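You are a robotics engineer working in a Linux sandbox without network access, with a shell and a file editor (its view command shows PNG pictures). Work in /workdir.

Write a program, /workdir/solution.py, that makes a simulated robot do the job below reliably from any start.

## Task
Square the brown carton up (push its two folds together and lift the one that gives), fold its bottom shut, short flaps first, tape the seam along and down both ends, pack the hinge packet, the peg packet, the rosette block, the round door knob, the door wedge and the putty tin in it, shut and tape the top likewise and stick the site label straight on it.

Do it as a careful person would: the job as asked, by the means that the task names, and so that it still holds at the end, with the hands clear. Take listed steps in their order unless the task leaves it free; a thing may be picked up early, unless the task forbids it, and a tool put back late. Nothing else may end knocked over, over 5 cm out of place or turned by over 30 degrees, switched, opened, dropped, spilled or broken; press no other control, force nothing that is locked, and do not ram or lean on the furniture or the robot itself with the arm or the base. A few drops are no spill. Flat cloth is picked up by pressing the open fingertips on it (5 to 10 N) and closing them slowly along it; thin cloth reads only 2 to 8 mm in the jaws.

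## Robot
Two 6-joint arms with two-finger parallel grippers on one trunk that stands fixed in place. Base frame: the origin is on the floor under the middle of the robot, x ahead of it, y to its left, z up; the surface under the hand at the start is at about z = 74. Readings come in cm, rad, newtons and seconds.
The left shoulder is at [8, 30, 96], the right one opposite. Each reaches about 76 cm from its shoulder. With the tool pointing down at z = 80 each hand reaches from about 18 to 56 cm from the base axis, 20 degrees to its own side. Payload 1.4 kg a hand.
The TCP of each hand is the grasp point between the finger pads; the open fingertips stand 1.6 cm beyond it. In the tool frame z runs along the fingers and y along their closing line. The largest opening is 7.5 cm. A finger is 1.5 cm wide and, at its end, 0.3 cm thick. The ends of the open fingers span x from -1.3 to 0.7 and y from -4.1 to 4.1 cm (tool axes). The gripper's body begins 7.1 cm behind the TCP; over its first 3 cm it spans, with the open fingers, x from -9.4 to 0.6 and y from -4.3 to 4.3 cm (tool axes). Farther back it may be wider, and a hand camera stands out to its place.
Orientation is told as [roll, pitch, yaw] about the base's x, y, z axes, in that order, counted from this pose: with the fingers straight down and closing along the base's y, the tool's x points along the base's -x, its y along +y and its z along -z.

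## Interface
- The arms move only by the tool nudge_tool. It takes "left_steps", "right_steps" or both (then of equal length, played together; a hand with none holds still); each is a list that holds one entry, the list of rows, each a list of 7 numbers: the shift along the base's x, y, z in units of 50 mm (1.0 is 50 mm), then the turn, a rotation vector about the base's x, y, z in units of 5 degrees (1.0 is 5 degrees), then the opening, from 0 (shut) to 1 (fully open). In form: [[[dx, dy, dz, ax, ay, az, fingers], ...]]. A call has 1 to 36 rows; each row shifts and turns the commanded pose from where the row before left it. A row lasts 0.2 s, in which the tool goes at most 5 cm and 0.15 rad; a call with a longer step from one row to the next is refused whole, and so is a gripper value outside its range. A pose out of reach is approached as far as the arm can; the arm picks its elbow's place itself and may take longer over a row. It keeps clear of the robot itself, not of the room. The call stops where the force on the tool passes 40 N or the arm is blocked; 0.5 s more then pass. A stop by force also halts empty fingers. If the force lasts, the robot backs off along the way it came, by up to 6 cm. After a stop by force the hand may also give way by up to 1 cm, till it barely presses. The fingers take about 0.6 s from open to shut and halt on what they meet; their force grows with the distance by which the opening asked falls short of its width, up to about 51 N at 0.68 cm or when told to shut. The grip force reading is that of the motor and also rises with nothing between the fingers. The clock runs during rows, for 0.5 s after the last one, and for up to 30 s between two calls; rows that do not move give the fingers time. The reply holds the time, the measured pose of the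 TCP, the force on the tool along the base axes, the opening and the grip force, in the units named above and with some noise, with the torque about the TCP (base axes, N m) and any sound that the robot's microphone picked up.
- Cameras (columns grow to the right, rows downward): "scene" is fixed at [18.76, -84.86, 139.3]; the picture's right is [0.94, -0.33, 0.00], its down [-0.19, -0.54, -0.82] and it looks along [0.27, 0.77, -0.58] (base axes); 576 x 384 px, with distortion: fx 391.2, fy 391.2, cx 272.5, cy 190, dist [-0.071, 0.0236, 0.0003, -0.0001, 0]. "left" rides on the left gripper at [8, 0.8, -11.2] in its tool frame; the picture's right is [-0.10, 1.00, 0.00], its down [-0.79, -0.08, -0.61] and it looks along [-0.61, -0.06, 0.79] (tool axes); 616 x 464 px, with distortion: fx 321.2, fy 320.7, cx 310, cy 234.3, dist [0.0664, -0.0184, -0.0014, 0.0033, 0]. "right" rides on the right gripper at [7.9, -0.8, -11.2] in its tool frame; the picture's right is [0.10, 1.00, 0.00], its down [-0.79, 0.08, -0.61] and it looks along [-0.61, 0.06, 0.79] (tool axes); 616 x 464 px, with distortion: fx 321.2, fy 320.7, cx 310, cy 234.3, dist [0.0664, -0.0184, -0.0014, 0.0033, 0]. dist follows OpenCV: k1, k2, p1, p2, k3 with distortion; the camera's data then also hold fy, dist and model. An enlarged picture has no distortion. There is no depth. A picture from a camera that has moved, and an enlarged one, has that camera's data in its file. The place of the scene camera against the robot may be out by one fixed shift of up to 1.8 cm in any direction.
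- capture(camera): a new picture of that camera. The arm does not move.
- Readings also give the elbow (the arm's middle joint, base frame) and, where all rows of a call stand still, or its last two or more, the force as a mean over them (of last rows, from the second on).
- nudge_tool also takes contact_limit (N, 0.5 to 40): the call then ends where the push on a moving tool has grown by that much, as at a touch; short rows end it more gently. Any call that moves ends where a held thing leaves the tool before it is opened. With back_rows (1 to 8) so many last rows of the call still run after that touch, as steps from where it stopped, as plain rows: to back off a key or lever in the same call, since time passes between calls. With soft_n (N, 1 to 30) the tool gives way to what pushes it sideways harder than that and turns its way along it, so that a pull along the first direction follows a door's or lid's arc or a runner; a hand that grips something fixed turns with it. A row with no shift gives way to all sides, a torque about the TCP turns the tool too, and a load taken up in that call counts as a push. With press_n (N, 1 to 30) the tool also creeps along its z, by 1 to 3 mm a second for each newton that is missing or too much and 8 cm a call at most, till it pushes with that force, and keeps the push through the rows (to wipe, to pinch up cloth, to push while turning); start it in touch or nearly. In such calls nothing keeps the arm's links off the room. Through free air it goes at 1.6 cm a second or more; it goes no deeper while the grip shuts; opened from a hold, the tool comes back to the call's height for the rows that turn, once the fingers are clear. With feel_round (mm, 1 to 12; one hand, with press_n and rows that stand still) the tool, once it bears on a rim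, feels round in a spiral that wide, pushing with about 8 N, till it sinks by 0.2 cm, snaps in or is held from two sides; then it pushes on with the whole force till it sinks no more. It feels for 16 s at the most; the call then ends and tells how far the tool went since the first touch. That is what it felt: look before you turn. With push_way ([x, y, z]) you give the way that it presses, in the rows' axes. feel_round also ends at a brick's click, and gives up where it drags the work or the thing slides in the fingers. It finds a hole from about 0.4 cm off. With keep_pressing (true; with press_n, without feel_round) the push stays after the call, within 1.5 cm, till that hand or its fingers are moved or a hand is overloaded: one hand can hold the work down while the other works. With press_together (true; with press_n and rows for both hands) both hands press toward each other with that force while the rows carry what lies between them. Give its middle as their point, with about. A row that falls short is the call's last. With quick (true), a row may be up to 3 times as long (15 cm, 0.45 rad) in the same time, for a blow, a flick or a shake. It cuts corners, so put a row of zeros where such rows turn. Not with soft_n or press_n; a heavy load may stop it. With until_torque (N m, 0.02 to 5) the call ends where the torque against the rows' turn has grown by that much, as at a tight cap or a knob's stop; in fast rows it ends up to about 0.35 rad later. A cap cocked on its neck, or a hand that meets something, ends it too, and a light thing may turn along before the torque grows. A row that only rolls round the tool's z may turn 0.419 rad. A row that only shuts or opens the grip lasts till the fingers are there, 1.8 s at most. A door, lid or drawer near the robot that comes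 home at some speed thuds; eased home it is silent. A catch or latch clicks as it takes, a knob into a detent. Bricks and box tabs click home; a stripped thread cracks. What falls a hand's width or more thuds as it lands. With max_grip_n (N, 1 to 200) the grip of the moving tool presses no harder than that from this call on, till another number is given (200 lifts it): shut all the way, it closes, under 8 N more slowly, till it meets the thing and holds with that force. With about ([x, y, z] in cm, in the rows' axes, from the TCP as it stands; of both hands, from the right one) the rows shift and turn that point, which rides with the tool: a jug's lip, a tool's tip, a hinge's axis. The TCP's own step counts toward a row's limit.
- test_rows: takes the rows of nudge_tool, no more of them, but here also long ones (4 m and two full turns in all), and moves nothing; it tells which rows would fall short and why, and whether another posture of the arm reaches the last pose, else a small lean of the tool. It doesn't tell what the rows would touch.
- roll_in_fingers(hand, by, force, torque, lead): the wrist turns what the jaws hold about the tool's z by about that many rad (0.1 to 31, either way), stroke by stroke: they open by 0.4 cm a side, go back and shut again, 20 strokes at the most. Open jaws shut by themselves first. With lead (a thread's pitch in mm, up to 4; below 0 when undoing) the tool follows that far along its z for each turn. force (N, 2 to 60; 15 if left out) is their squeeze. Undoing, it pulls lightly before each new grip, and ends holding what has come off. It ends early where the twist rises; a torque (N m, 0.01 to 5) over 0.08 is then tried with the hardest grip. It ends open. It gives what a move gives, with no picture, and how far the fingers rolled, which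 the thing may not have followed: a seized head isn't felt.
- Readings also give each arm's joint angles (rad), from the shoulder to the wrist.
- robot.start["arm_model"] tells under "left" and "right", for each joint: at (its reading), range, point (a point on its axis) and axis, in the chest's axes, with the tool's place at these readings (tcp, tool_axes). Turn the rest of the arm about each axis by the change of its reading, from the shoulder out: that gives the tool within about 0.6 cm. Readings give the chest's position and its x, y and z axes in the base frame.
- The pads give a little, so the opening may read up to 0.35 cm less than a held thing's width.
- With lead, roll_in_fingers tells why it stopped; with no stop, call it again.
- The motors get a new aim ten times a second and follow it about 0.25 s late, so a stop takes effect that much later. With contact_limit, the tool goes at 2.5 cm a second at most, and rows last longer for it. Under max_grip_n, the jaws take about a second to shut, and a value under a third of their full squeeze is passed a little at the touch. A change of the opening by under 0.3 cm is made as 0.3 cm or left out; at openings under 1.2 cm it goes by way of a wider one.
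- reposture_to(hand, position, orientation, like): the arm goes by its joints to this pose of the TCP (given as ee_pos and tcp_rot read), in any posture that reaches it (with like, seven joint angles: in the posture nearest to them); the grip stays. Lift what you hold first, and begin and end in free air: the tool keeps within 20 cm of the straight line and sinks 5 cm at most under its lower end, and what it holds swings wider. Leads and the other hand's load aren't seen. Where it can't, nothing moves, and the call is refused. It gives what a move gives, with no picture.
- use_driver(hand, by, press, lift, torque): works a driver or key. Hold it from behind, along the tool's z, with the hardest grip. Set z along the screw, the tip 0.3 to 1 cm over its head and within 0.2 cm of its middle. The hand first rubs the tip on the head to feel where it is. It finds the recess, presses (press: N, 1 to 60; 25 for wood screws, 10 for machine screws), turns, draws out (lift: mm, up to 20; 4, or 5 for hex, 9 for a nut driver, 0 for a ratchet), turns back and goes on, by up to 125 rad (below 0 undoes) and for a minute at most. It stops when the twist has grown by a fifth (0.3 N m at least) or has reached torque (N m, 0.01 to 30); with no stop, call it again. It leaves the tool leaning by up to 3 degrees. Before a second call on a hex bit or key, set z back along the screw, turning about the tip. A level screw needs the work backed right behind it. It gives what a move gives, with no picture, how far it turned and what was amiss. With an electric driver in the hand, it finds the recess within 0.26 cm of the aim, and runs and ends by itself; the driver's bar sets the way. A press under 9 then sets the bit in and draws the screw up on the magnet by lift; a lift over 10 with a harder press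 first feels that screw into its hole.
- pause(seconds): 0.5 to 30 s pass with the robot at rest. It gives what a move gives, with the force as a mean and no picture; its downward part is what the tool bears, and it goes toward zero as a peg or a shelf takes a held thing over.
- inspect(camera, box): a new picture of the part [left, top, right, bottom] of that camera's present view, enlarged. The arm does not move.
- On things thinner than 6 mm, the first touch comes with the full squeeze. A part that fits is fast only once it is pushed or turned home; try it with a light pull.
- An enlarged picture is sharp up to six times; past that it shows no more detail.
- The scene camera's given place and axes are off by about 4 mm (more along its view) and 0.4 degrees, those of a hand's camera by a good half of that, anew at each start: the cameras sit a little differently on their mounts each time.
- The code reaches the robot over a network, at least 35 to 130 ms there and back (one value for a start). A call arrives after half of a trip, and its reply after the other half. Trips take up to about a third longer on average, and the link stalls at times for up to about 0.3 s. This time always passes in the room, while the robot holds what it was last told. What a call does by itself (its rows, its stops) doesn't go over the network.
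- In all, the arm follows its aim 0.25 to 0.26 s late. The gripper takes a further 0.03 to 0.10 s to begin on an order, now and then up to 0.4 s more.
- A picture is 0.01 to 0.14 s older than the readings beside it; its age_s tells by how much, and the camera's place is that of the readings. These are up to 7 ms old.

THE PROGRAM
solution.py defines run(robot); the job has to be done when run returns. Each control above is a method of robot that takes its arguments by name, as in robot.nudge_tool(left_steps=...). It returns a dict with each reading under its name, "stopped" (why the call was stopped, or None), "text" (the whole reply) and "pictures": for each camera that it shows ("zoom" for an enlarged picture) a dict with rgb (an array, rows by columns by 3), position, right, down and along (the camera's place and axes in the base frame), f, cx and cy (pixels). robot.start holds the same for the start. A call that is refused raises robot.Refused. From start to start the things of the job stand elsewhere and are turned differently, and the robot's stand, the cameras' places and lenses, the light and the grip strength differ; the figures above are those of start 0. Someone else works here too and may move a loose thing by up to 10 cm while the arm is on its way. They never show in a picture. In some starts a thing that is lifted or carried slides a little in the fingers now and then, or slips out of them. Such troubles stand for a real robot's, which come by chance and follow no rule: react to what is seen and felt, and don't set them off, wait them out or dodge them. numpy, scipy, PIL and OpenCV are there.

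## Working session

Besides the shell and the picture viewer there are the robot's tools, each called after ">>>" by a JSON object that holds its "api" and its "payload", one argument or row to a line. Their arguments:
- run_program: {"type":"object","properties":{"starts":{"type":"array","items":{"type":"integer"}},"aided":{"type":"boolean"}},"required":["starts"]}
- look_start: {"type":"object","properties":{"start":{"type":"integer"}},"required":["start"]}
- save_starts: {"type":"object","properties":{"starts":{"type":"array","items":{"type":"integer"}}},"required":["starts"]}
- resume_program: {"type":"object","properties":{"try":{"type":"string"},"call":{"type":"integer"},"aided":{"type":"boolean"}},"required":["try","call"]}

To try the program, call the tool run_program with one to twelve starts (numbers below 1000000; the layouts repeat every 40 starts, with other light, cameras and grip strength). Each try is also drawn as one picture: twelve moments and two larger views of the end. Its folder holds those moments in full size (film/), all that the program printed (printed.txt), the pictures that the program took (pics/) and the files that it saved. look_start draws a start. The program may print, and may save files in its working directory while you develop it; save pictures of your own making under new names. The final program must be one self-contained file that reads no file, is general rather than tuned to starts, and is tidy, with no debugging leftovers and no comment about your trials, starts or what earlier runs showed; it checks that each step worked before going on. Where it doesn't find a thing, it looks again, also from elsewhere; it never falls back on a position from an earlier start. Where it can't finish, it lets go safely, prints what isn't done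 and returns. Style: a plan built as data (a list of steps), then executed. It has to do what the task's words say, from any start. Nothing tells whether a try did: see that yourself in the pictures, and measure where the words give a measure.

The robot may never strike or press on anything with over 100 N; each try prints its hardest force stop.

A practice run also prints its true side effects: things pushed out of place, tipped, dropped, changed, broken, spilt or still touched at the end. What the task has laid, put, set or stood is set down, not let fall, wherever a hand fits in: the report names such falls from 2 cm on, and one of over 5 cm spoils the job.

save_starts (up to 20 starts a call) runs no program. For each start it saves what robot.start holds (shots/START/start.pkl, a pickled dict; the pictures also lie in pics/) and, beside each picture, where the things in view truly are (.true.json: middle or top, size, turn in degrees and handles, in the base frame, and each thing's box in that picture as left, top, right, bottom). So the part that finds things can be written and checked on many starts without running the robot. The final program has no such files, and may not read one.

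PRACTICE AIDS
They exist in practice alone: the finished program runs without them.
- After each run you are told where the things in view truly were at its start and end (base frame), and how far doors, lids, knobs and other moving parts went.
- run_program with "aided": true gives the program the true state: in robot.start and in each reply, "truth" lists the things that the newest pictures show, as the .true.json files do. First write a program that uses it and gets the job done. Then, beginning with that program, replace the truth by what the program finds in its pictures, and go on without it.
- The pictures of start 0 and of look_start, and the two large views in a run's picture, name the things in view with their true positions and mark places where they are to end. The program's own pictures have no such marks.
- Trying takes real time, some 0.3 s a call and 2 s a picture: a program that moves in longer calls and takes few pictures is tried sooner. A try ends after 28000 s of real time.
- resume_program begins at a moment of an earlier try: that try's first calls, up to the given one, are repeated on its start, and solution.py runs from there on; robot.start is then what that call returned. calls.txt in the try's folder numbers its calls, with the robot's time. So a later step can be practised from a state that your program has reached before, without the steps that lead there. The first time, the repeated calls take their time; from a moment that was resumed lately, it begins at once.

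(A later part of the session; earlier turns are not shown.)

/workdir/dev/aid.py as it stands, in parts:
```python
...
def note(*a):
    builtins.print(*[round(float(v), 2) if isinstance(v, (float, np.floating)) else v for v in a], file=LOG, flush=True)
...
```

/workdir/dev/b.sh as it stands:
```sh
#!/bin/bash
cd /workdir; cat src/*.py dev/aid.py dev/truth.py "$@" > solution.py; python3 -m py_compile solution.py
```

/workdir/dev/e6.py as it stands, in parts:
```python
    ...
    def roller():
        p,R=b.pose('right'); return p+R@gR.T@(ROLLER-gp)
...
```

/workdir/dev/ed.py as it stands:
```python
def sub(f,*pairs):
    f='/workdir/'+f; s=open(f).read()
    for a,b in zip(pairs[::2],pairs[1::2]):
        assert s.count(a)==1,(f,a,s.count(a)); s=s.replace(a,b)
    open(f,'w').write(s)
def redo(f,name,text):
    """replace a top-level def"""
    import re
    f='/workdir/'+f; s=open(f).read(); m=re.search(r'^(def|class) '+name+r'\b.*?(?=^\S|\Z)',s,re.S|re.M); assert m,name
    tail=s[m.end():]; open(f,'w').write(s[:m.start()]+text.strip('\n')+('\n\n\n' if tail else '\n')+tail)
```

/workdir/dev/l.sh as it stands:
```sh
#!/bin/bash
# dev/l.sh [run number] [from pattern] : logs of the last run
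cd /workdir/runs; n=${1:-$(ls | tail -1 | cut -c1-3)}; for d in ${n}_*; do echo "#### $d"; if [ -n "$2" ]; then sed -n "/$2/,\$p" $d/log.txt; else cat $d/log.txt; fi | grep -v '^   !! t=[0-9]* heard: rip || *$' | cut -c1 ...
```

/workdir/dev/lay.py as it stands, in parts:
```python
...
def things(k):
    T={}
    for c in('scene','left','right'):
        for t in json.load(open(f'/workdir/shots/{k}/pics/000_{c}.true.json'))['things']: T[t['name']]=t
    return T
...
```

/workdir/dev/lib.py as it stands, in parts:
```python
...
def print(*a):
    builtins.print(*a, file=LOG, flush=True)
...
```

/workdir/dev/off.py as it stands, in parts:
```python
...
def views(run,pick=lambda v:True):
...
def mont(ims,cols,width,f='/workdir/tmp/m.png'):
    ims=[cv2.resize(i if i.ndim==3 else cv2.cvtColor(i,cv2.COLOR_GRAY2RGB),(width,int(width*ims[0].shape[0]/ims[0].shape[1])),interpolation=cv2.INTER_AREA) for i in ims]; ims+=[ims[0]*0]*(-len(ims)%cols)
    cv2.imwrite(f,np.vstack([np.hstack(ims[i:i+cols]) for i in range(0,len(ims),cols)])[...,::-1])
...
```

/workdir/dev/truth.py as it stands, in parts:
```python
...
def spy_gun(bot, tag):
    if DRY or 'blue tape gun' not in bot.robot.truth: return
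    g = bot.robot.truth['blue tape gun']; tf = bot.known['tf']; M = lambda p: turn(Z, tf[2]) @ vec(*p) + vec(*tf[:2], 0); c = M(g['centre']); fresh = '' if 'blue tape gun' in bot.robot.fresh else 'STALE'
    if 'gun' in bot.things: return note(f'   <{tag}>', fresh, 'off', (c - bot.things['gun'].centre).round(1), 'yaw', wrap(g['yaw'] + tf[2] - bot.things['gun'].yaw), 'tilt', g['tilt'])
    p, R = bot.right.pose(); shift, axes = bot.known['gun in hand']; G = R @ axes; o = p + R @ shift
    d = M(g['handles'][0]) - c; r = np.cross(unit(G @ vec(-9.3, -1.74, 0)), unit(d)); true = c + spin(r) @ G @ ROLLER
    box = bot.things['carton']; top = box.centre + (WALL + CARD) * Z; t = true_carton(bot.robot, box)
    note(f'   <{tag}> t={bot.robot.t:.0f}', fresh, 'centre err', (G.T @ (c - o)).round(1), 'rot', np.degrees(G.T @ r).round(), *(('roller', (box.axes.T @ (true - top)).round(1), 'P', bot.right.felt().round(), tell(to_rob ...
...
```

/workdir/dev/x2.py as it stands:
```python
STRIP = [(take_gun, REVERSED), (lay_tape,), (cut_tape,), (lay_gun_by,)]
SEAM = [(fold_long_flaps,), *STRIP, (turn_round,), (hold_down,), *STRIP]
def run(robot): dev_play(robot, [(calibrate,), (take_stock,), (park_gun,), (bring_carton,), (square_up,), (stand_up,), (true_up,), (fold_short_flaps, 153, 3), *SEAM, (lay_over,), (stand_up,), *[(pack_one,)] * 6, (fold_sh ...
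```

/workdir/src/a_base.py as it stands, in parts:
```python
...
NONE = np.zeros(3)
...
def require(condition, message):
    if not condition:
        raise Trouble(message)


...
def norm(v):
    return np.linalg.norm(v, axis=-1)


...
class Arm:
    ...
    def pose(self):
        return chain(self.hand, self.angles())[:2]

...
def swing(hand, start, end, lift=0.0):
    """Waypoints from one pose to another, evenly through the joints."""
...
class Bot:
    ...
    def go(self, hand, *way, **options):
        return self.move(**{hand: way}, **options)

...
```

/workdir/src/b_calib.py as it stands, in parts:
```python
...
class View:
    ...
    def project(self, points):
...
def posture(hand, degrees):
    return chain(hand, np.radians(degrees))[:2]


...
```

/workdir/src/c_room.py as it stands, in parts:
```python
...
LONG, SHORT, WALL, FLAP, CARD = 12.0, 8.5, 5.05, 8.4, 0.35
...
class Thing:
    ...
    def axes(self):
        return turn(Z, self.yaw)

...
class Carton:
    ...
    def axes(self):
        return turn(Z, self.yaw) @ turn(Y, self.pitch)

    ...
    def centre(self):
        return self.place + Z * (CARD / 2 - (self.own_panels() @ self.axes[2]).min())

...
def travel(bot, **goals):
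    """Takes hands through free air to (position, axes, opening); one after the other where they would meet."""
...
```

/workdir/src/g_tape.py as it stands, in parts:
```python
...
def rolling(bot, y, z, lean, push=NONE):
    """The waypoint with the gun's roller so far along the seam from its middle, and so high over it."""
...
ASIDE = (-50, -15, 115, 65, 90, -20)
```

```bash
cd /workdir; W=170 dev/l.sh | head -120
```

```text
#### 081_start1
resumed /workdir/runs/080_start1/index.pkl 560.4 0.04 stand_up
put in peg packet (0, 10, -1.9500000000000002)
   seen peg packet [41.2 30.3] 14 m=0.26[ 0.78  0.84 24.  ] | err [-0.   0.3] 1
[low] t=570 l p=[43.3 30.6 76.3] dp=[ 0.3 -0.1  0.1] dR=[-0. -1.  0.] P=[ 0.2  0.4 -0.7] op=7.49 q=[ -2  37 107  25  92  12] lag=[-1  1 -1 -1 -1  0]
   <shut> t=572 peg p  err [ 0.  -0.3] dz 0.0 yaw -1 tilt 0 op 4.1
   seen xy=[43.2  0.5] yaw=3 skew=2 up=[ 4 -2  1 -4] m=0.08[  0.44   0.61 137.06] | err [0.1 0. ] 1 sk -0 fl [ 5 -1  0 -4] lo [90 90 90 90]
   <above> t=587 peg p  err [-0.3  0.2] dz 2.0 yaw -1 tilt 11 op 4.1
   <down> t=589 peg p  err [ 0. -0.] dz -0.2 yaw -1 tilt 11 op 4.1
[down] t=589 l p=[46.5  0.1 77.4] dp=[ 0.2 -0.3  0.5] dR=[-0. -1. -1.] P=[ 1.1 -0.  -1.9] op=4.1 q=[ 40  56  70  41  89 -48] lag=[-1  1  2 -2  0 -1]
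   <in> t=595 peg p  err [ 0.1 -0. ] dz -0.3 yaw -2 tilt 4 op 5.4
   <in> t=595 xy=[43.1  0.5] yaw=2 skew=2 up=[-1 -1  1  0] lo=[90 90 90 90] op 5.4 7.45
== 21 pack_one t=594.9 call=258 cpu=2
put in hinge packet (180, 5, -0.65)
   seen hinge packet [55.  36.4] 176 m=0.31[ 0.8   0.92 26.16] | err [-0.1  0.3] 1
[low] t=606 l p=[55.7 36.4 76.6] dp=[0.1 0.1 0.5] dR=[ 0. -0.  0.] P=[ 0.6  0.2 -1.7] op=7.49 q=[ -7  73  37  65  89 -10] lag=[-1  1  0  0 -1  0]
   <shut> t=607 hinge  err [ 0.1 -0.3] dz 0.0 yaw 0 tilt 0 op 4.75
   seen xy=[43.2  0.5] yaw=3 skew=2 up=[ 4 -3  2 -5] m=0.10[  0.55   0.61 138.92] | err [0.1 0.1] 0 sk -0 fl [ 5 -2  2 -5] lo [90 90 90 90]
   <above> t=620 hinge  err [ 0.5 -0.7] dz 1.5 yaw -1 tilt 2 op 4.75
   <down> t=622 hinge  err [-0.  -0.5] dz 0.0 yaw -1 tilt 4 op 4.75
[down] t=622 l p=[40.5  0.2 77.9] dp=[ 0.4 -0.4  1. ] dR=[-1. -1.  0.] P=[ 0.2  0.1 -0.8] op=4.75 q=[ 42  58  64  57  82 -45] lag=[-1  1  1 -1 -1  0]
   <in> t=627 hinge  err [-0.  -0.5] dz 0.0 yaw -1 tilt 0 op 5.78
   <in> t=627 xy=[43.1  0.5] yaw=2 skew=2 up=[-1 -1  1  0] lo=[90 90 90 90] op 5.78 7.45
== 22 pack_one t=626.9 call=276 cpu=2
put in rosette block (0, 40, 0.0)
   seen rosette block [58.2 28.3] 13 m=0.10[ 0.47  0.63 20.81] | err [-0.1  0.3] 1
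[low] t=639 l p=[58.2 28.1 76.4] dp=[ 0.4 -0.2  0.2] dR=[-0. -1. -0.] P=[ 0.4  0.3 -0.7] op=7.45 q=[  4  47  98  -5 100  13] lag=[ 0  1 -1 -1  1  0]
   <shut> t=642 roset  err [ 0.2 -0.4] dz 0.0 yaw -1 tilt 0 op 5.47
   seen xy=[43.2  0.4] yaw=3 skew=2 up=[ 3 -2  2 -1] m=0.14[  0.47   0.69 123.91] | err [ 0.1 -0.1] 0 sk -0 fl [ 4 -1  2 -1] lo [90 90 90 90]
   <above> t=656 roset  err [0.1 0.1] dz 1.9 yaw -1 tilt 3 op 5.47
   <down> t=658 roset  err [-0.1 -0.2] dz 0.0 yaw -1 tilt 3 op 5.47
[down] t=658 l p=[41.1 -6.5 77.9] dp=[ 0.5 -0.3  1. ] dR=[-2. -1. -0.] P=[ 0.1 -0.7 -1.8] op=5.47 q=[ 38  48  89  16  57 -39] lag=[ 0  2  1 -1 -1  1]
   <in> t=663 roset  err [-0.1 -0.2] dz 0.0 yaw -1 tilt 0 op 6.46
   <in> t=663 xy=[43.1  0.5] yaw=2 skew=2 up=[-1 -1  1  0] lo=[90 90 90 90] op 6.46 7.45
== 23 pack_one t=663.2 call=294 cpu=2
put in door wedge (0, 30, 1.3)
   seen door wedge [65.4 41. ] -22 m=0.11[ 0.83  0.58 17.75] | err [-0.2  0.4] 0
[low] t=675 l p=[64.  41.4 76.1] dp=[ 0.1 -0.1 -0.1] dR=[-0. -0. -0.] P=[-0.2  0.1  0.2] op=7.49 q=[-14  74  39  42  73 -32] lag=[ 0  1  1 -1 -1  0]
   <shut> t=677 door   err [ 0.2 -0.3] dz 0.0 yaw 0 tilt 0 op 3.5
   seen xy=[43.2  0.4] yaw=3 skew=2 up=[ 3 -2  2 -2] m=0.14[  0.5    0.7  112.58] | err [ 0.1 -0.1] 0 sk -0 fl [ 4 -1  1 -2] lo [90 90 90 90]
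   <above> t=691 door   err [-0.2 -0.4] dz 2.0 yaw 0 tilt 11 op 3.5
   <down> t=692 door   err [-0.1 -0.4] dz 0.0 yaw 0 tilt 10 op 3.5
[down] t=692 l p=[46.8 -5.1 77.8] dp=[ 0.1 -0.2  0.9] dR=[-1. -0.  0.] P=[ 1.5 -1.6 -3.1] op=3.5 q=[ 39  52  78  22  73 -47] lag=[ 0  2  0 -2 -1 -1]
   <in> t=699 door   err [ 0.  -0.3] dz 0.0 yaw 1 tilt 0 op 4.48
   <in> t=699 xy=[43.1  0.5] yaw=2 skew=2 up=[-1 -1  1  0] lo=[90 90 90 90] op 4.48 7.45
== 24 pack_one t=698.8 call=312 cpu=3
put in putty tin (0, 10, 0.0)
   seen putty tin [46.1 51.1] 0 m=0.11[ 0.75  0.61 18.11] | err [-0.1  0.3] 0
[low] t=710 l p=[46.  51.1 76.2] dp=[0. 0. 0.] dR=[-0.  0. -0.] P=[ 0.5 -0.2 -0. ] op=7.49 q=[-27  52  78  41  85 -27] lag=[ 1  1  1 -1  0 -1]
   <shut> t=712 putty  err [ 0.1 -0. ] dz 0.0 yaw 0 tilt 0 op 5.24
   seen xy=[43.3  0.5] yaw=3 skew=2 up=[ 3 -3  3 -4] m=0.08[  0.53   0.59 134.99] | err [ 0.2 -0. ] 0 sk -0 fl [ 4 -2  2 -4] lo [90 90 90 90]
   <above> t=727 putty  err [-0.3  0.1] dz 1.8 yaw 0 tilt 5 op 5.24
   <down> t=729 putty  err [-0.3 -0.1] dz 0.0 yaw 0 tilt 5 op 5.24
[down] t=729 l p=[40.4 -0.6 80. ] dp=[ 0.1 -0.2  0.3] dR=[-1. -1. -0.] P=[-0.2  0.5  1.9] op=5.24 q=[ 41  54  67  56  78 -46] lag=[-1  2 -1  0 -1 -1]
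   <in> t=734 putty  err [-0.3 -0.1] dz 0.0 yaw 0 tilt 0 op 6.35
   <in> t=734 xy=[43.1  0.5] yaw=2 skew=2 up=[-1 -1  0  0] lo=[90 90 90 90] op 6.35 7.45
== 25 pack_one t=734.0 call=329 cpu=2
set by round door knob (0, 40, 0.0) 0 [56.   30.   75.95] 0
   seen round door knob [69.9 29.6] 0 m=0.18[ 0.43  0.77 20.43] | err [-1.   0.4] 0
[low] t=745 l p=[69.7 29.5 76.2] dp=[ 0.2 -0.1  0. ] dR=[ 0. -1. -0.] P=[ 0.1  0.1 -0.1] op=7.49 q=[ 0 72 48 20 90  0] lag=[ 0  1 -1 -1 -1 -1]
   <shut> t=747 round  err [ 1.  -0.3] dz 0.0 yaw 0 tilt 0 op 4.64
   <down> t=755 round  err [ 0.9 -0.2] dz 0.1 yaw 0 tilt 0 op 4.64
   <set> t=758 round  err [ 0.9 -0.2] dz 0.0 yaw 0 tilt 0 op 5.74
put in round door knob (0, 10, 0.0)
   seen round door knob [56.7 30.2] 0 m=0.22[ 0.69  0.79 24.62] | err [-0.2  0.4] 0
[low] t=766 l p=[56.5 30.2 76.2] dp=[-0.  0. -0.] dR=[-0.  0.  0.] P=[ 0.5 -0.1 -0.9] op=7.49 q=[ 0 67 50 53 90  0] lag=[ 0  1  2 -2 -1  0]
   <shut> t=768 round  err [ 0.2 -0.3] dz 0.0 yaw 0 tilt 0 op 4.64
   seen xy=[43.1  0.5] yaw=3 skew=2 up=[ 4 -3  3 -3] m=0.09[  0.61   0.58 132.55] | err [ 0. -0.] 0 sk -0 fl [ 5 -2  3 -4] lo [90 90 90 90]
   <above> t=781 round  err [-0.3 -0.5] dz 2.0 yaw 0 tilt 10 op 4.64
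   <down> t=783 round  err [-0.2 -0.5] dz -0.5 yaw 0 tilt 10 op 4.64
[down] t=783 l p=[46.3 -0.1 80.6] dp=[ 0.  -0.2  0.3] dR=[-0. -0.  0.] P=[ 0.5 -0.1 -0.7] op=4.64 q=[ 40  53  66  47  89 -48] lag=[-1  1  1 -1  0  0]
   <in> t=788 round  err [-0.1 -0.6] dz -0.5 yaw 0 tilt 4 op 5.74
   <in> t=788 xy=[43.1  0.5] yaw=2 skew=2 up=[-1 -1  0  0] lo=[90 90 90 90] op 5.74 7.45
== 26 pack_one t=788.1 call=362 cpu=3
   <over> t=827 xy=[43.1  0.5] yaw=2 skew=2 up=[154 141   3  -3] lo=[90 90 90 90] op 7.49 7.45
   seen xy=[43.2  0.2] yaw=3 skew=2 up=[100  92   2   4] m=0.15[  0.35   0.83 188.16] | err [ 0.1 -0.3] 1 sk 0 fl [6 6 2 4] lo [90 90 90 90]
== 27 fold_short_flaps t=832.5 call=367 cpu=2
   <pinch> t=841 xy=[43.1  0.5] yaw=2 skew=2 up=[94 86 -1  0] lo=[90 90 90 90] op 0.27 0.27
   <48> t=844 xy=[42.9 -4.6] yaw=-1 skew=1 up=[94 88 44 47] lo=[90 90 90 90] op 0.27 0.27
   <near> t=845 xy=[42.8 -4.7] yaw=-1 skew=1 up=[94 88 56 47] lo=[90 90 90 90] op 0.27 0.27
   <trap> t=846 xy=[42.8 -4.7] yaw=-1 skew=1 up=[94 88 58 54] lo=[90 90 90 90] op 0.27 0.42
   <out> t=848 xy=[42.8 -4.7] yaw=-1 skew=1 up=[94 88 58 54] lo=[90 90 90 90] op 0.95 0.46
   <straddle> t=854 xy=[42.9 -4.7] yaw=-1 skew=1 up=[94 89 67 61] lo=[90 90 90 90] op 5.74 0.3
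   <right out> t=857 xy=[41.9 -5.9] yaw=-3 skew=1 up=[94 89 78 67] lo=[90 90 90 90] op 5.74 0.8
   seen xy=[41.8 -6.1] yaw=-2 skew=2 up=[90 90 91 90] m=0.26[ 0.44  0.95 61.43] | err [-0.2 -0.2] 0 sk 1 fl [-4  0  1  4] lo [90 90 90 90]
== 28 fold_long_flaps t=861.7 call=382 cpu=1
   seen gun [ 40.6 -36.4] 47 m=0.21[ 0.45  0.82 68.01] | err [0.3 0. ] 2
   seen gun [ 40.8 -36.3] 45 m=-0.03[ 0.2   0.67 41.15] | err [0.5 0.2] 0
   seen gun [ 40.6 -36.2] 48 m=0.21[ 0.46  0.81 70.33] | err [0.3 0.3] 3
   <taken> t=890  centre err [-0.4  0.2 -0. ] rot [ 0. -0. -1.]
== 29 take_gun t=891.3 call=396 cpu=2
   <near> t=901  centre err [-0.4  0.2 -0.2] rot [-1.  4. -0.] roller [  1.3 -14.9  -5.7] P [-4. -1.  5.] xy=[41.9 -6. ] yaw=-3 skew=1 up=[94 90 90 87] lo=[90 90 90 90]
   !! t=907 heard: snap, rip || 
   <up> t=907  centre err [-0.3  0.  -0.2] rot [-1.  4. -0.] roller [  2.  -13.1   0.8] P [-1. -0.  1.] xy=[41.9 -6. ] yaw=-3 skew=1 up=[94 90 90 87] lo=[90 90 90 90]
   !! t=912 heard: rip, snap || 
   <land> t=912  centre err [-0.4  0.3 -0.2] rot [-1.  4.  0.] roller [ -2.4 -15.   -3.6] P [-4.  1.  4.] xy=[41.9 -6. ] yaw=-3 skew=1 up=[94 90 90 87] lo=[90 90 90 90]
[land] t=912 r p=[ 40.6 -21.4 102. ] dp=[-0.7 -0.8 -5.1] dR=[-7.  8. -1.] P=[-4.4  0.7  4.1] op=2.17 q=[ 29 -24 152 -28 122  -2] lag=[ 0  0 -1 -2  0  0]
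   <top> t=916  centre err [-0.2  0.7 -0.3] rot [-1.  4.  0.] roller [ -4.3 -13.4  -4.9] P [-1.  7.  3.] xy=[41.9 -6. ] yaw=-3 skew=1 up=[94 90 90 87] lo=[90 90 90 90]
   <end> t=928  centre err [-0.6  0.4 -0.4] rot [-1.  4.  1.] roller [ 1.6 10.9  1. ] P [-1.  1.  2.] xy=[44.2 17. ] yaw=-5 skew=1 up=[90 90 90 87] lo=[90 90 90 90]
== 30 lay_tape t=928.4 call=409 cpu=0
   <cut> t=931  centre err [-0.7  0.3 -0.4] rot [-1.  4. -0.] roller [ 2.  15.5  1.4] P [ 0.  0. -0.] xy=[44.2 17. ] yaw=-5 skew=1 up=[94 90 90 87] lo=[90 90 90 90]
   <cut> t=932  centre err [-0.7  0.2 -0.5] rot [-1.  4.  0.] roller [ 2.2 16.   1.4] P [ 1.  0. -1.] xy=[44.2 17. ] yaw=-5 skew=1 up=[94 90 90 87] lo=[90 90 90 90]
   <cut> t=934  centre err [-0.7  0.3 -0.4] rot [-1.  5.  0.] roller [ 2.5 16.5  1.4] P [ 1.  0. -2.] xy=[44.2 17. ] yaw=-5 skew=1 up=[94 90 90 87] lo=[90 90 90 90]
   <cut> t=935  centre err [-0.8  0.3 -0.4] rot [-1.  4.  0.] roller [ 2.6 17.1  1.5] P [ 1.  1. -3.] xy=[44.2 17. ] yaw=-5 skew=1 up=[90 90 90 87] lo=[90 90 90 90]
   <cut> t=936  centre err [-0.7  0.2 -0.4] rot [-1.  4.  0.] roller [ 2.9 17.6  1.5] P [ 1.  1. -4.] xy=[44.2 17. ] yaw=-5 skew=1 up=[90 90 90 87] lo=[90 90 90 90]
   <cut> t=938  centre err [-0.8  0.2 -0.4] rot [-1.  4. -0.] roller [ 3.1 18.3  1.6] P [ 1.  1. -4.] xy=[44.2 17. ] yaw=-6 skew=1 up=[90 90 90 87] lo=[90 90 90 90]
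   <cut> t=943  centre err [-0.7  0.  -0.2] rot [-1.  4.  0.] roller [ 1.8 16.2  1.4] P [0. 0. 0.] xy=[44.2 17. ] yaw=-6 skew=1 up=[90 90 90 87] lo=[90 90 90 90]
   <cut> t=944  centre err [-0.7 -0.  -0.3] rot [-1.  4. -0.] roller [ 2.  16.9  1.4] P [-0. -0. -0.] xy=[44.2 17. ] yaw=-6 skew=1 up=[90 90 90 87] lo=[90 90 90 90]
   <cut> t=946  centre err [-0.7 -0.1 -0.3] rot [-1.  4. -0.] roller [ 2.2 17.5  1.5] P [ 0. -0. -1.] xy=[44.2 17. ] yaw=-6 skew=1 up=[90 90 90 87] lo=[90 90 90 90]
   <cut> t=947  centre err [-0.8 -0.1 -0.3] rot [-1.  4.  0.] roller [ 2.4 17.9  1.5] P [ 0. -0. -2.] xy=[44.2 17. ] yaw=-6 skew=1 up=[90 90 90 87] lo=[90 90 90 90]
   <cut> t=948  centre err [-0.7 -0.1 -0.3] rot [-1.  4.  0.] roller [ 2.6 18.3  1.5] P [ 1.  0. -3.] xy=[44.2 17. ] yaw=-6 skew=1 up=[90 90 90 87] lo=[90 90 90 90]
   <cut> t=949  centre err [-0.7 -0.1 -0.3] rot [-1.  4. -0.] roller [ 2.9 19.   1.6] P [ 1.  0. -3.] xy=[44.2 17. ] yaw=-6 skew=1 up=[90 90 90 87] lo=[90 90 90 90]
   <cut> t=955  centre err [-0.6 -0.  -0.3] rot [-1.  4.  0.] roller [ 2.  14.7  1.4] P [ 0.  0. -0.] xy=[44.2 17. ] yaw=-6 skew=1 up=[90 90 90 87] lo=[90 90 90 90]
   <cut> t=956  centre err [-0.6 -0.  -0.2] rot [-1.  4.  0.] roller [ 1.9 15.3  1.3] P [ 0.  0. -0.] xy=[44.2 17. ] yaw=-6 skew=1 up=[90 90 90 87] lo=[90 90 90 90]
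   <cut> t=957  centre err [-0.7 -0.1 -0.3] rot [-1.  4.  0.] roller [ 2.3 15.8  1.4] P [ 0.  0. -1.] xy=[44.2 17. ] yaw=-6 skew=1 up=[90 90 90 87] lo=[90 90 90 90]
   <cut> t=958  centre err [-0.7 -0.1 -0.2] rot [-1.  4. -0.] roller [ 2.4 16.4  1.5] P [ 0.  0. -2.] xy=[44.2 17. ] yaw=-6 skew=1 up=[90 90 90 87] lo=[90 90 90 90]
   <cut> t=960  centre err [-0.7 -0.1 -0.2] rot [-1.  4. -0.] roller [ 2.6 16.8  1.6] P [ 1.  1. -3.] xy=[44.2 17. ] yaw=-6 skew=1 up=[90 90 90 87] lo=[90 90 90 90]
   <cut> t=961  centre err [-0.7 -0.2 -0.3] rot [-1.  4. -1.] roller [ 2.8 17.2  1.6] P [ 2.  1. -4.] xy=[44.2 17. ] yaw=-6 skew=1 up=[90 90 90 87] lo=[90 90 90 90]
FAILED in 31 cut_tape t=963 Trouble('the tape is not cut')  | require:29 < cut_tape:1637
[fail] t=963 l p=[19.8 49.  99.2] dp=[0.4 0.7 0.4] dR=[ 2. -1.  2.] P=[ 0.3 -0.5  0.5] op=4.48 q=[-50 -15 114  63  90 -19] lag=[ 0 -1  1 -1  1  0]
```

```bash
cd /workdir; for r in 076_start0 077_start1 080_start1; do echo "## $r"; grep -E "<(taken|near|up|land|top|end)>.*centre|snap" runs/$r/log.txt | sed 's/ skew=.*//; s/centre err/c/' | cut -c1-150; done
```

```text
## 076_start0
   <taken> t=87  c [-0.5  0.1 -0. ] rot [ 0. -0. -1.]
   <taken> t=296  c [ 0.   0.2 -0. ] rot [-0.  0. -1.]
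   <near> t=306  c [ 0.  -0.2  1.1] rot [-1.  3. -1.] roller [  0.2 -14.5  -4.4] P [ 2.  0. -2.] xy=[37.8 -5.3] yaw=0
   <top> t=316  c [-0.3  0.   1.1] rot [-1.  4.  0.] roller [-0.3 -1.2  0.9] P [ 0.  1. -7.] xy=[37.8 -5.3] yaw=0
   <end> t=330  c [-0.1 -0.1  1.2] rot [-1.  3.  1.] roller [-0.2 12.9  1.7] P [ 0. -0.  0.] xy=[38.  -5.2] yaw=0
   !! t=338 heard: snap || 
   <taken> t=415  c [-0.   0.4 -0. ] rot [ 0. -0.  1.]
   <near> t=425  c [-0.1 -0.   1.1] rot [-1.  3. -0.] roller [ -0.  -14.8  -4.6] P [ 2.  1. -2.] xy=[40.2 -4.7] yaw=3
   <top> t=435  c [-0.4  0.   1.1] rot [-1.  3.  1.] roller [-0.4 -1.4  0.9] P [-0.  1. -7.] xy=[40.3 -4.7] yaw=3
   <end> t=448  c [-0.1 -0.2  1.2] rot [-1.  3.  1.] roller [-0.6 12.4  1.2] P [-0.  0.  1.] xy=[40.3 -5.7] yaw=4
## 077_start1
   <taken> t=292  c [-0.5  0.1 -0. ] rot [ 0. -0. -1.]
   <near> t=304  c [-0.6  0.1  0.2] rot [-0.  1. -0.] roller [  0.6 -14.9  -4. ] P [ 4.  1. -4.] xy=[41.  -4.2] yaw=-0
   <top> t=313  c [-0.7  0.4  0.1] rot [-0.  2. -0.] roller [ 0.  -1.7  0.6] P [-0.  1. -6.] xy=[41.  -4.2] yaw=-0
   <end> t=326  c [-0.7  0.2 -0. ] rot [-0.  2.  0.] roller [ 0.5 13.1  1.8] P [-1. -0.  1.] xy=[41.  -4.2] yaw=-0
   !! t=332 heard: snap || 
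   <taken> t=426  c [-0.5  0.3 -0. ] rot [-0.  0. -1.]
   <near> t=437  c [-0.7 -0.2  0.2] rot [-0.  2. -1.] roller [  0.6 -14.8  -4.4] P [ 2.  1. -1.] xy=[43.5 -5. ] yaw=4
   <top> t=447  c [-0.9  0.3  0.1] rot [-0.  2.  0.] roller [-0.  -1.6  0.8] P [ 0.  1. -7.] xy=[43.7 -4.9] yaw=4
   <end> t=459  c [-0.9  0.2 -0. ] rot [-0.  2.  0.] roller [ 0.6 13.3  2.4] P [0. 0. 0.] xy=[43.5 -4.9] yaw=3
   !! t=481 heard: snap || 
## 080_start1
   <taken> t=665  c [-0.4  0.2 -0. ] rot [ 0. -0. -1.]
   <near> t=676  c [-0.6  0.1  0.2] rot [-0.  1. -1.] roller [  0.4 -14.8  -4.5] P [ 4.  1. -3.] xy=[41.4 -4.9] yaw=-1
   <up> t=680  c [-0.6  0.1  0.1] rot [-0.  2.  0.] roller [ 1.2 -8.3  3.9] P [ 2.  2. -1.] xy=[41.4 -4.9] yaw=-1
   <top> t=686  c [-0.7  0.4  0. ] rot [-0.  2. -0.] roller [-0.3 -1.3  0.8] P [ 3.  1. -8.] xy=[41.4 -4.9] yaw=-1
   <end> t=698  c [-0.8  0.2 -0. ] rot [-0.  1.  0.] roller [ 0.2 13.6  2. ] P [1. 0. 1.] xy=[41.4 -4.9] yaw=-1
   !! t=706 heard: snap || 
   <taken> t=787  c [-0.5  0.4  0. ] rot [-0.  0.  0.]
   <near> t=798  c [-0.7 -0.1  0.2] rot [-0.  1. -0.] roller [  0.3 -14.4  -4.5] P [ 0. -0.  1.] xy=[43.9 -4.7] yaw=2
   <up> t=802  c [-0.7  0.1  0.2] rot [-0.  1.  0.] roller [ 0.4 -7.5  3.5] P [-3. -2.  3.] xy=[43.9 -4.7] yaw=2
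   <top> t=808  c [-0.9  0.2  0.2] rot [-0.  2. -1.] roller [-0.3 -1.   0.8] P [ 2.  1. -8.] xy=[43.9 -4.7] yaw=2
   <end> t=821  c [-1.   0.2  0. ] rot [-0.  2.  0.] roller [ 0.4 13.9  2.2] P [1. 0. 0.] xy=[43.9 -4.7] yaw=2
   !! t=829 heard: snap || 
   <taken> t=874  c [-0.2  0.4  0. ] rot [ 0. -0.  0.]
```

View /workdir/runs/081_start1/film.png

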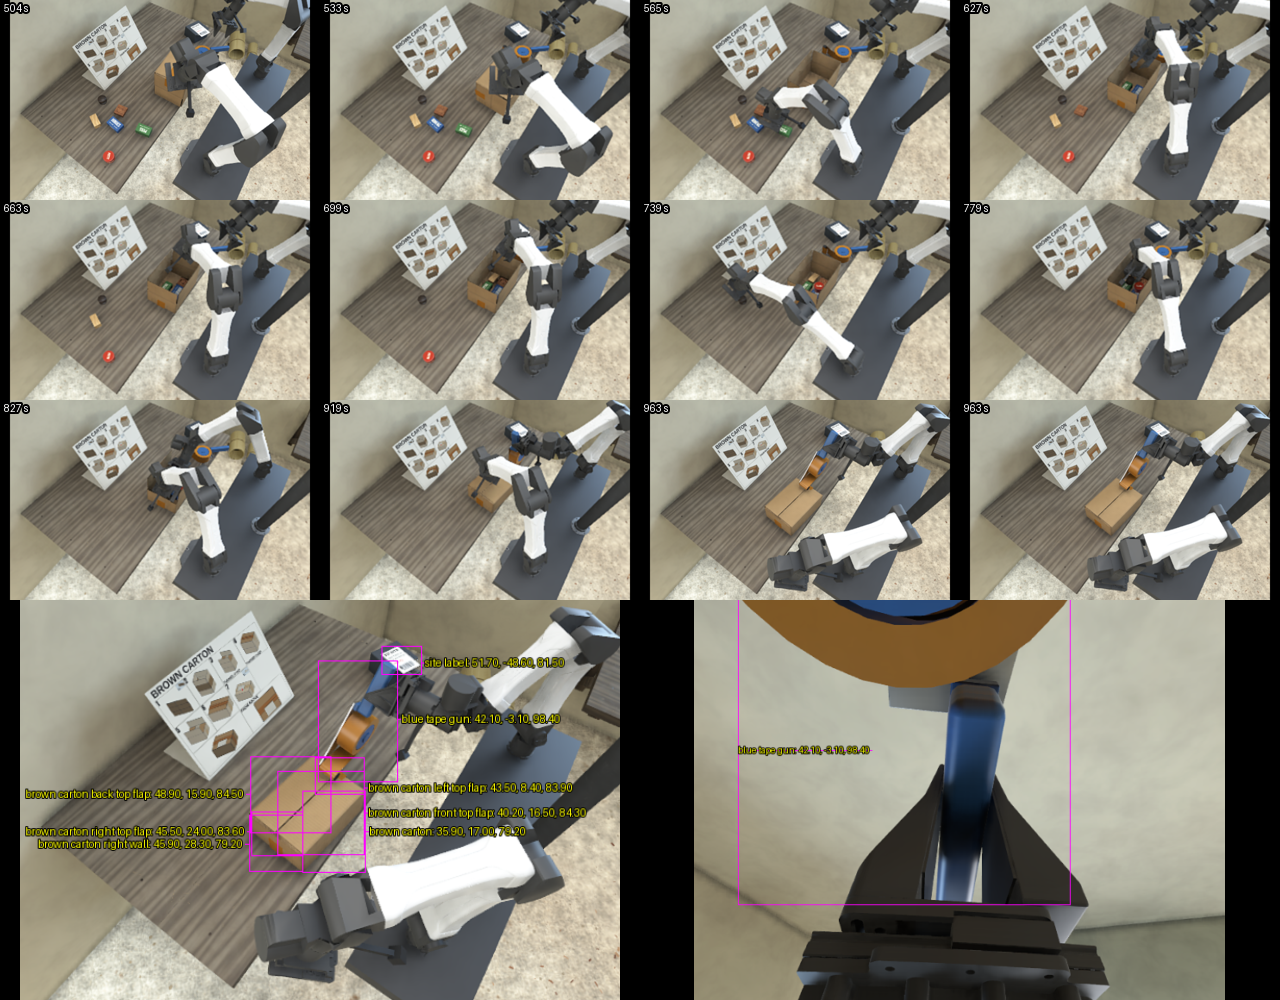

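```bash
cd /workdir; python3 - <<'E'
import sys; sys.path.insert(0,'dev')
from ed import *
redo('src/g_tape.py','lay_tape','''
def roller_at(bot):
    """How far along the seam from its middle, and how high over it, the readings put the roller."""
    box, (p, R) = bot.things['carton'], bot.right.pose()
    return ((p + R @ bot.right.point - box.centre) @ box.axes - (WALL + CARD) * Z)[1:]


def lay_tape(bot):
    """Rolls a strip up the right end wall and along the whole seam; the left hand makes way once the tape holds."""
    along = bot.things['carton'].axes[:, 1]

    def roll(*stages, **options):
        bot.go('right', *[rolling(bot, *stage) for stage in stages], **options)

    travel(bot, right=rolling(bot, -16, 2, 8)[:3])
    roll((-15, -6.4, 8), step=1.5, settle=2)
    spy_gun(bot, 'near')
    bot.heard = ''
    roll((-13.4, -6.4, 8), (-13.4, -6.2, 8, 5.5 * along), step=0.5, rest=1)
    spy_gun(bot, 'wall'); note(roller_at(bot))
    roll((-13.4, -3, 8, 5.5 * along), step=0.6)
    wall = roller_at(bot)[0]
    spy_gun(bot, 'up'); note(roller_at(bot))
    for z in np.arange(-2, 4, 0.8):
        roll((-13.4, z, 8, 5 * along), step=0.4)
        y, z = roller_at(bot)
        spy_gun(bot, 'up'); note(roller_at(bot))
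        if y > wall + 1.8:
            break
    require(y > wall + 1.8, 'the roller has not come over the edge')
    roll((y + 0.5, z - 0.3, 6, 1.5 * along - 3 * Z), (y + 1.5, 1.2, 3, 1.5 * along - 8 * Z), step=0.5)
    spy_gun(bot, 'land'); note(roller_at(bot))
    roll((-1, 1.2, 0, along - 8 * Z), step=0.8)
    spy_gun(bot, 'top'); note(roller_at(bot))
    require('rip' in bot.heard and norm(roller_at(bot) - (-1, 1.2)) < 4, 'no tape has come off the roll')
    p, R = bot.left.aim
    bot.go('left', (None, None, None, NONE), (p + 3 * Z,), step=1)
    bot.go('left', (p + 5 * Z + 10 * along,), *swing('left', (p + 5 * Z + 10 * along, R), posture('left', ASIDE), 3), step=4.5)
    roll((10.5, 1.2, 5, along - 7 * Z), (12, 1.2, 8, along - 5 * Z), (13.2, 1.4, 10), step=1)
    spy_gun(bot, 'end')
''')
E
dev/b.sh dev/x2.py
```

```text
(no output)
```

>>> {"api": "resume_program", "payload": {
  "try": "081_start1",
  "call": 396,
  "aided": true
}}

```text
start 1: the program ran to its end; ended at 1133 s after 107 calls; force stops 0; side effects: none; picture: runs/082_start1/film.png
truly, at the start (base frame, cm): brown carton middle [51.4, 7.5, 74.2], turned -82.0 degrees; hinge packet middle [55.8, 35.1, 75.4], turned 174.0 degrees; brown carton inside top [47.0, 6.9, 82.8], turned -82.0 degrees; peg packet middle [41.8, 29.2, 75.7], turned 12.0 degrees; rosette block middle [58.8, 25.9, 75.2], turned -161.0 degrees; round door knob middle [71.4, 27.9, 75.9], turned -109.0 degrees; door wedge middle [66.3, 39.3, 75.5], turned -24.0 degrees; putty tin middle [47.2, 49.9, 75.7], turned 116.0 degrees; site label middle [51.7, -48.6, 81.5], turned -111.0 degrees; brown carton front bottom flap middle [42.1, 6.2, 74.2], turned to 0.0 degrees (shut 90.0, open 0.0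); brown carton back bottom flap middle [44.5, -10.6, 75.2], turned to 0.0 degrees (shut 90.0, open 0.0); brown carton left bottom flap middle [42.0, 9.8, 74.9], turned to 0.0 degrees (shut 90.0, open 0.0); brown carton right bottom flap middle [45.4, -14.0, 74.5], turned to -0.0 degrees (shut 90.0, open 0.0); brown carton back wall middle [53.8, -9.3, 75.2], turned to 178.0 degrees (shut 90.0, open 0.0); brown carton left wall middle [50.9, 11.0, 74.9], turned to 2.0 degrees (shut 90.0, open 0.0); brown carton front top flap middle [60.7, 8.8, 74.2], turned to 0.0 degrees (shut 90.0, open 0.0)
truly, at the end (base frame, cm): brown carton middle [52.6, -5.7, 79.2], turned -91.0 degrees; site label middle [51.7, -48.6, 81.5], turned -111.0 degrees; brown carton right top flap middle [43.7, -13.5, 83.6], turned to 93.7 degrees (shut 90.0, open 0.0); brown carton right wall middle [43.7, -17.8, 79.2], turned to 88.6 degrees (shut 90.0, open 0.0); blue tape gun middle [54.3, -29.6, 76.9], turned -3.0 degrees; brown carton left top flap middle [44.2, 2.2, 83.8], turned to 91.1 degrees (shut 90.0, open 0.0); brown carton front top flap middle [48.3, -5.6, 84.3], turned to 90.0 degrees (shut 90.0, open 0.0); brown carton left wall middle [44.2, 6.5, 79.2], turned to 88.6 degrees (shut 90.0, open 0.0); brown carton back top flap middle [39.6, -5.7, 84.3], turned to 90.4 degrees (shut 90.0, open 0.0); label feeder middle [54.2, -49.6, 77.7], turned -111.0 degrees; brown carton back wall middle [35.3, -5.6, 79.2], turned to 91.4 degrees (shut 90.0, open 0.0)
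truly, parts that move: brown carton front bottom flap turns from 90 (shut) to 0 (open) degrees: 0 at the start, 0 to 90.3 on the way, 90 at the end; brown carton back bottom flap turns from 90 (shut) to 0 (open) degrees: 0 at the start, 0 to 90.1 on the way, 90 at the end; brown carton left bottom flap turns from 90 (shut) to 0 (open) degrees: 0 at the start, 0 to 92.3 on the way, 89.7 at the end; brown carton right bottom flap turns from 90 (shut) to 0 (open) degrees: -0 at the start, -0 to 91.3 on the way, 89.7 at the end; brown carton back wall turns from 90 (shut) to 0 (open) degrees: 178 at the start, 91.2 to 178 on the way, 91.4 at the end; brown carton left wall turns from 90 (shut) to 0 (open) degrees: 2 at the start, 2 to 88.8 on the way, 88.6 at the end; brown carton front top flap turns from 90 (shut) to 0 (open) degrees: 0 at the start, -1.2 to 90.4 on the way, 90 at the end; brown carton right top flap turns from 90 (shut) to 0 (open) degrees: -1 at the start, -1 to 153.9 on the way, 93.7 at the end
```

```bash
cd /workdir; W=400 dev/l.sh | sed 's/ skew=.*//; s/centre err.*roller/r/' | cut -c1-130 | awk '/^\[ ?-?[0-9]/{printf " read %s",$0; next}{printf "\n%s",$0}' | head -80
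```

```text
#### 082_start1
resumed /workdir/runs/081_start1/index.pkl 891.3 1.34 take_gun
   <near> t=902  r [  0.8 -15.   -6.3] P [-4. -1.  5.] xy=[41.7 -5.4] yaw=-5
   <wall> t=905  r [  1.4 -12.7  -4.5] P [ 8.  7. -7.] xy=[41.7 -5.4] yaw=-5 read [-12.33  -5.01]
   <up> t=907  r [  1.7 -12.7  -1.3] P [ 4.  6. -2.] xy=[41.7 -5.4] yaw=-5 read [-12.3   -1.79]
   <up> t=908  r [  2.  -11.9   0.7] P [ 3.  5. -3.] xy=[41.7 -5.4] yaw=-5 read [-11.4    0.19]
   <up> t=909  r [ 1.8 -9.2  2.2] P [-0.  1.  0.] xy=[41.7 -5.4] yaw=-5 read [-8.88  1.65]
   <land> t=913  r [ 0.5 -6.7  1. ] P [-3. -0. -2.] xy=[41.7 -5.4] yaw=-5 read [-6.72  0.24]
   !! t=916 heard: rip, rip || 
   <top> t=916  r [ 0.8 -1.   0.9] P [-1.  0. -4.] xy=[41.7 -5.4] yaw=-5 read [-0.85  0.2 ]
   !! t=928 heard: rip, rip || 
   <end> t=928  r [ 1.5 13.5  2.5] P [-1. -0.  1.] xy=[41.7 -5.4] yaw=-5
== 30 lay_tape t=928.1 call=409 cpu=0
   <cut> t=931  r [ 1.8 15.3  1. ] P [-1. -0.  1.] xy=[41.7 -5.4] yaw=-5
   <cut> t=932  r [ 1.6 15.1 -0.1] P [-0. -0.  1.] xy=[41.7 -5.4] yaw=-5
   !! t=934 heard: snap || 
   <cut> t=934  r [ 1.6 15.1 -0.7] P [-0. -0.  1.] xy=[41.7 -5.4] yaw=-5
== 31 cut_tape t=937.7 call=415 cpu=0
   <over> t=947  centre err [-0.5  0.3 -0.5] rot [-1.  3. -0.]
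   <laid>  off [ 1.  -0.3  0. ] yaw 0.14 tilt 0
   seen xy=[41.7 -5.5] yaw=-5
== 32 lay_gun_by t=962.5 call=423 cpu=2
   <swivel> t=973 xy=[42.4 -4.9] yaw=-77
   seen xy=[42.8 -4.8] yaw=104
   <swivel> t=987 xy=[44.  -4.9] yaw=180
   seen xy=[44.2 -4.3] yaw=-0
== 33 turn_round t=990.5 call=437 cpu=3
== 34 hold_down t=996.9 call=441 cpu=0
   seen gun [ 40.2 -37.1] 48 m=0.21[ 0.43  0.82 71.03] | err [ 0.4 -0. ] 2
   seen gun [ 40.4 -36.9] 46 m=-0.07[ 0.17  0.67 41.14] | err [0.5 0.2] 0
   seen gun [ 40.2 -36.8] 49 m=0.22[ 0.46  0.83 70.65] | err [0.3 0.3] 3
   <taken> t=1026  centre err [-0.5  0.2  0. ] rot [-0.  0. -1.]
== 35 take_gun t=1027.8 call=454 cpu=1
   <near> t=1038  r [  0.9 -14.8  -4.9] P [-1.  0.  2.] xy=[44.  -4.9] yaw=-0
   <wall> t=1040  r [  0.5 -14.   -5. ] P [ 4.  7. -3.] xy=[44.  -4.9] yaw=-0 read [-13.42  -5.64]
   <up> t=1042  r [  0.7 -14.   -1.9] P [ 1.  6. -0.] xy=[44.  -4.9] yaw=-0 read [-13.38  -2.54]
   <up> t=1043  r [  0.3 -14.   -1.2] P [-2.  5.  2.] xy=[44.  -4.9] yaw=-0 read [-13.37  -1.79]
   <up> t=1045  r [ 0.5 -9.1  2.1] P [1. 1. 0.] xy=[44.  -4.9] yaw=-0 read [-8.69  1.45]
   !! t=1049 heard: snap, rip || 
   <land> t=1049  r [-0.6 -6.8  0.9] P [-2.  0. -4.] xy=[44.  -4.9] yaw=-0 read [-6.62 -0.01]
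   !! t=1052 heard: rip, rip || 
   <top> t=1052  r [-0.4 -1.4  0.8] P [-1.  0. -4.] xy=[44.  -4.9] yaw=-0 read [-1.05 -0.05]
   !! t=1064 heard: rip, rip || 
   <end> t=1064  r [ 0.5 13.2  2.2] P [-1. -1.  2.] xy=[44.  -4.9] yaw=-0
== 36 lay_tape t=1064.5 call=467 cpu=0
   <cut> t=1068  r [ 0.7 15.3  1.2] P [ 0. -0.  0.] xy=[44.  -4.9] yaw=-0
   <cut> t=1069  r [ 0.8 15.1  0.2] P [0. 0. 0.] xy=[44.  -4.9] yaw=-0
   <cut> t=1070  r [ 0.7 15.3 -0.5] P [0. 0. 0.] xy=[44.  -4.9] yaw=-0
   <cut> t=1071  r [ 0.8 15.3 -1.2] P [ 1.  0. -0.] xy=[44.  -4.9] yaw=-0
   !! t=1073 heard: snap || 
   <cut> t=1073  r [ 0.6 15.1 -2.1] P [ 1.  0. -0.] xy=[44.  -4.9] yaw=-0
== 37 cut_tape t=1077.0 call=475 cpu=0
   <over> t=1086  centre err [-0.8  0.3 -0.2] rot [-0.  2. -1.]
   <laid>  off [ 0.3 -0.7  0. ] yaw 0.14 tilt 0
   seen xy=[44. -5.] yaw=0
== 38 lay_gun_by t=1101.2 call=483 cpu=2
   seen gun [ 39.5 -37.5] 49 m=0.21[ 0.47  0.82 73.02] | err [0.3 0. ] 2
   seen gun [ 39.7 -37.7] 48 m=0.22[ 0.52  0.83 44.75] | err [ 0.5 -0.2] 2
   <taken> t=1118  centre err [-0.2  0.4 -0. ] rot [ 0. -0.  1.]
   <over> t=1126  centre err [-0.6  0.2 -0. ] rot [-0.  0.  0.]
   <laid>  off [0.5 0.2 0. ] yaw -1.6 tilt 0
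   seen gun [ 55.  -28.6] 2 m=0.19[ 0.49  0.78 49.74] | err [0.1 0. ] 3
== 39 return_gun t=1133.0 call=502 cpu=2
```

```bash
cd /workdir; grep -E "heard" runs/082_start1/log.txt | cut -c1-50 | tr '\n' ' '; cat > tmp/v1.py <<'E'
import sys; sys.path.insert(0,'/workdir/dev')
from off import *
run=sys.argv[1]; tags=sys.argv[2].split(',')
V,D=views(run,lambda v:v.tag in tags and getattr(v,'name','')==(sys.argv[3] if sys.argv[3:] else 'carton'))
ims=[]
for v in V:
    c=v.project(v.found.centre[None])[0].astype(int); im=np.pad(v.rgb,((200,200),(200,200),(0,0)))[c[1]+200-95:c[1]+200+95,c[0]+200-120:c[0]+200+120]
    ims.append(cv2.resize(im[::-1,::-1],None,fx=2,fy=2,interpolation=cv2.INTER_CUBIC)); print(v.tag,v.camera,v.t)
mont(ims,2 if len(ims)<5 else 3,440)
E
python3 tmp/v1.py 082_start1 lay_gun_by
```

```text
   !! t=913 heard: rip ||     !! t=916 heard: rip, rip ||     !! t=928 heard: rip, rip ||     !! t=934 heard: snap ||     !! t=1040 heard: rip ||     !! t=1042 heard: rip ||     !! t=1045 heard: rip ||     !! t=1049 heard: snap, rip ||     !! t=1052 heard: rip, rip ||     !! t=1064 heard: rip, rip ||     !! t=1073 heard: snap ||  lay_gun_by left 962.5
lay_gun_by right 962.5
lay_gun_by left 1101.2
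lay_gun_by right 1101.2
```

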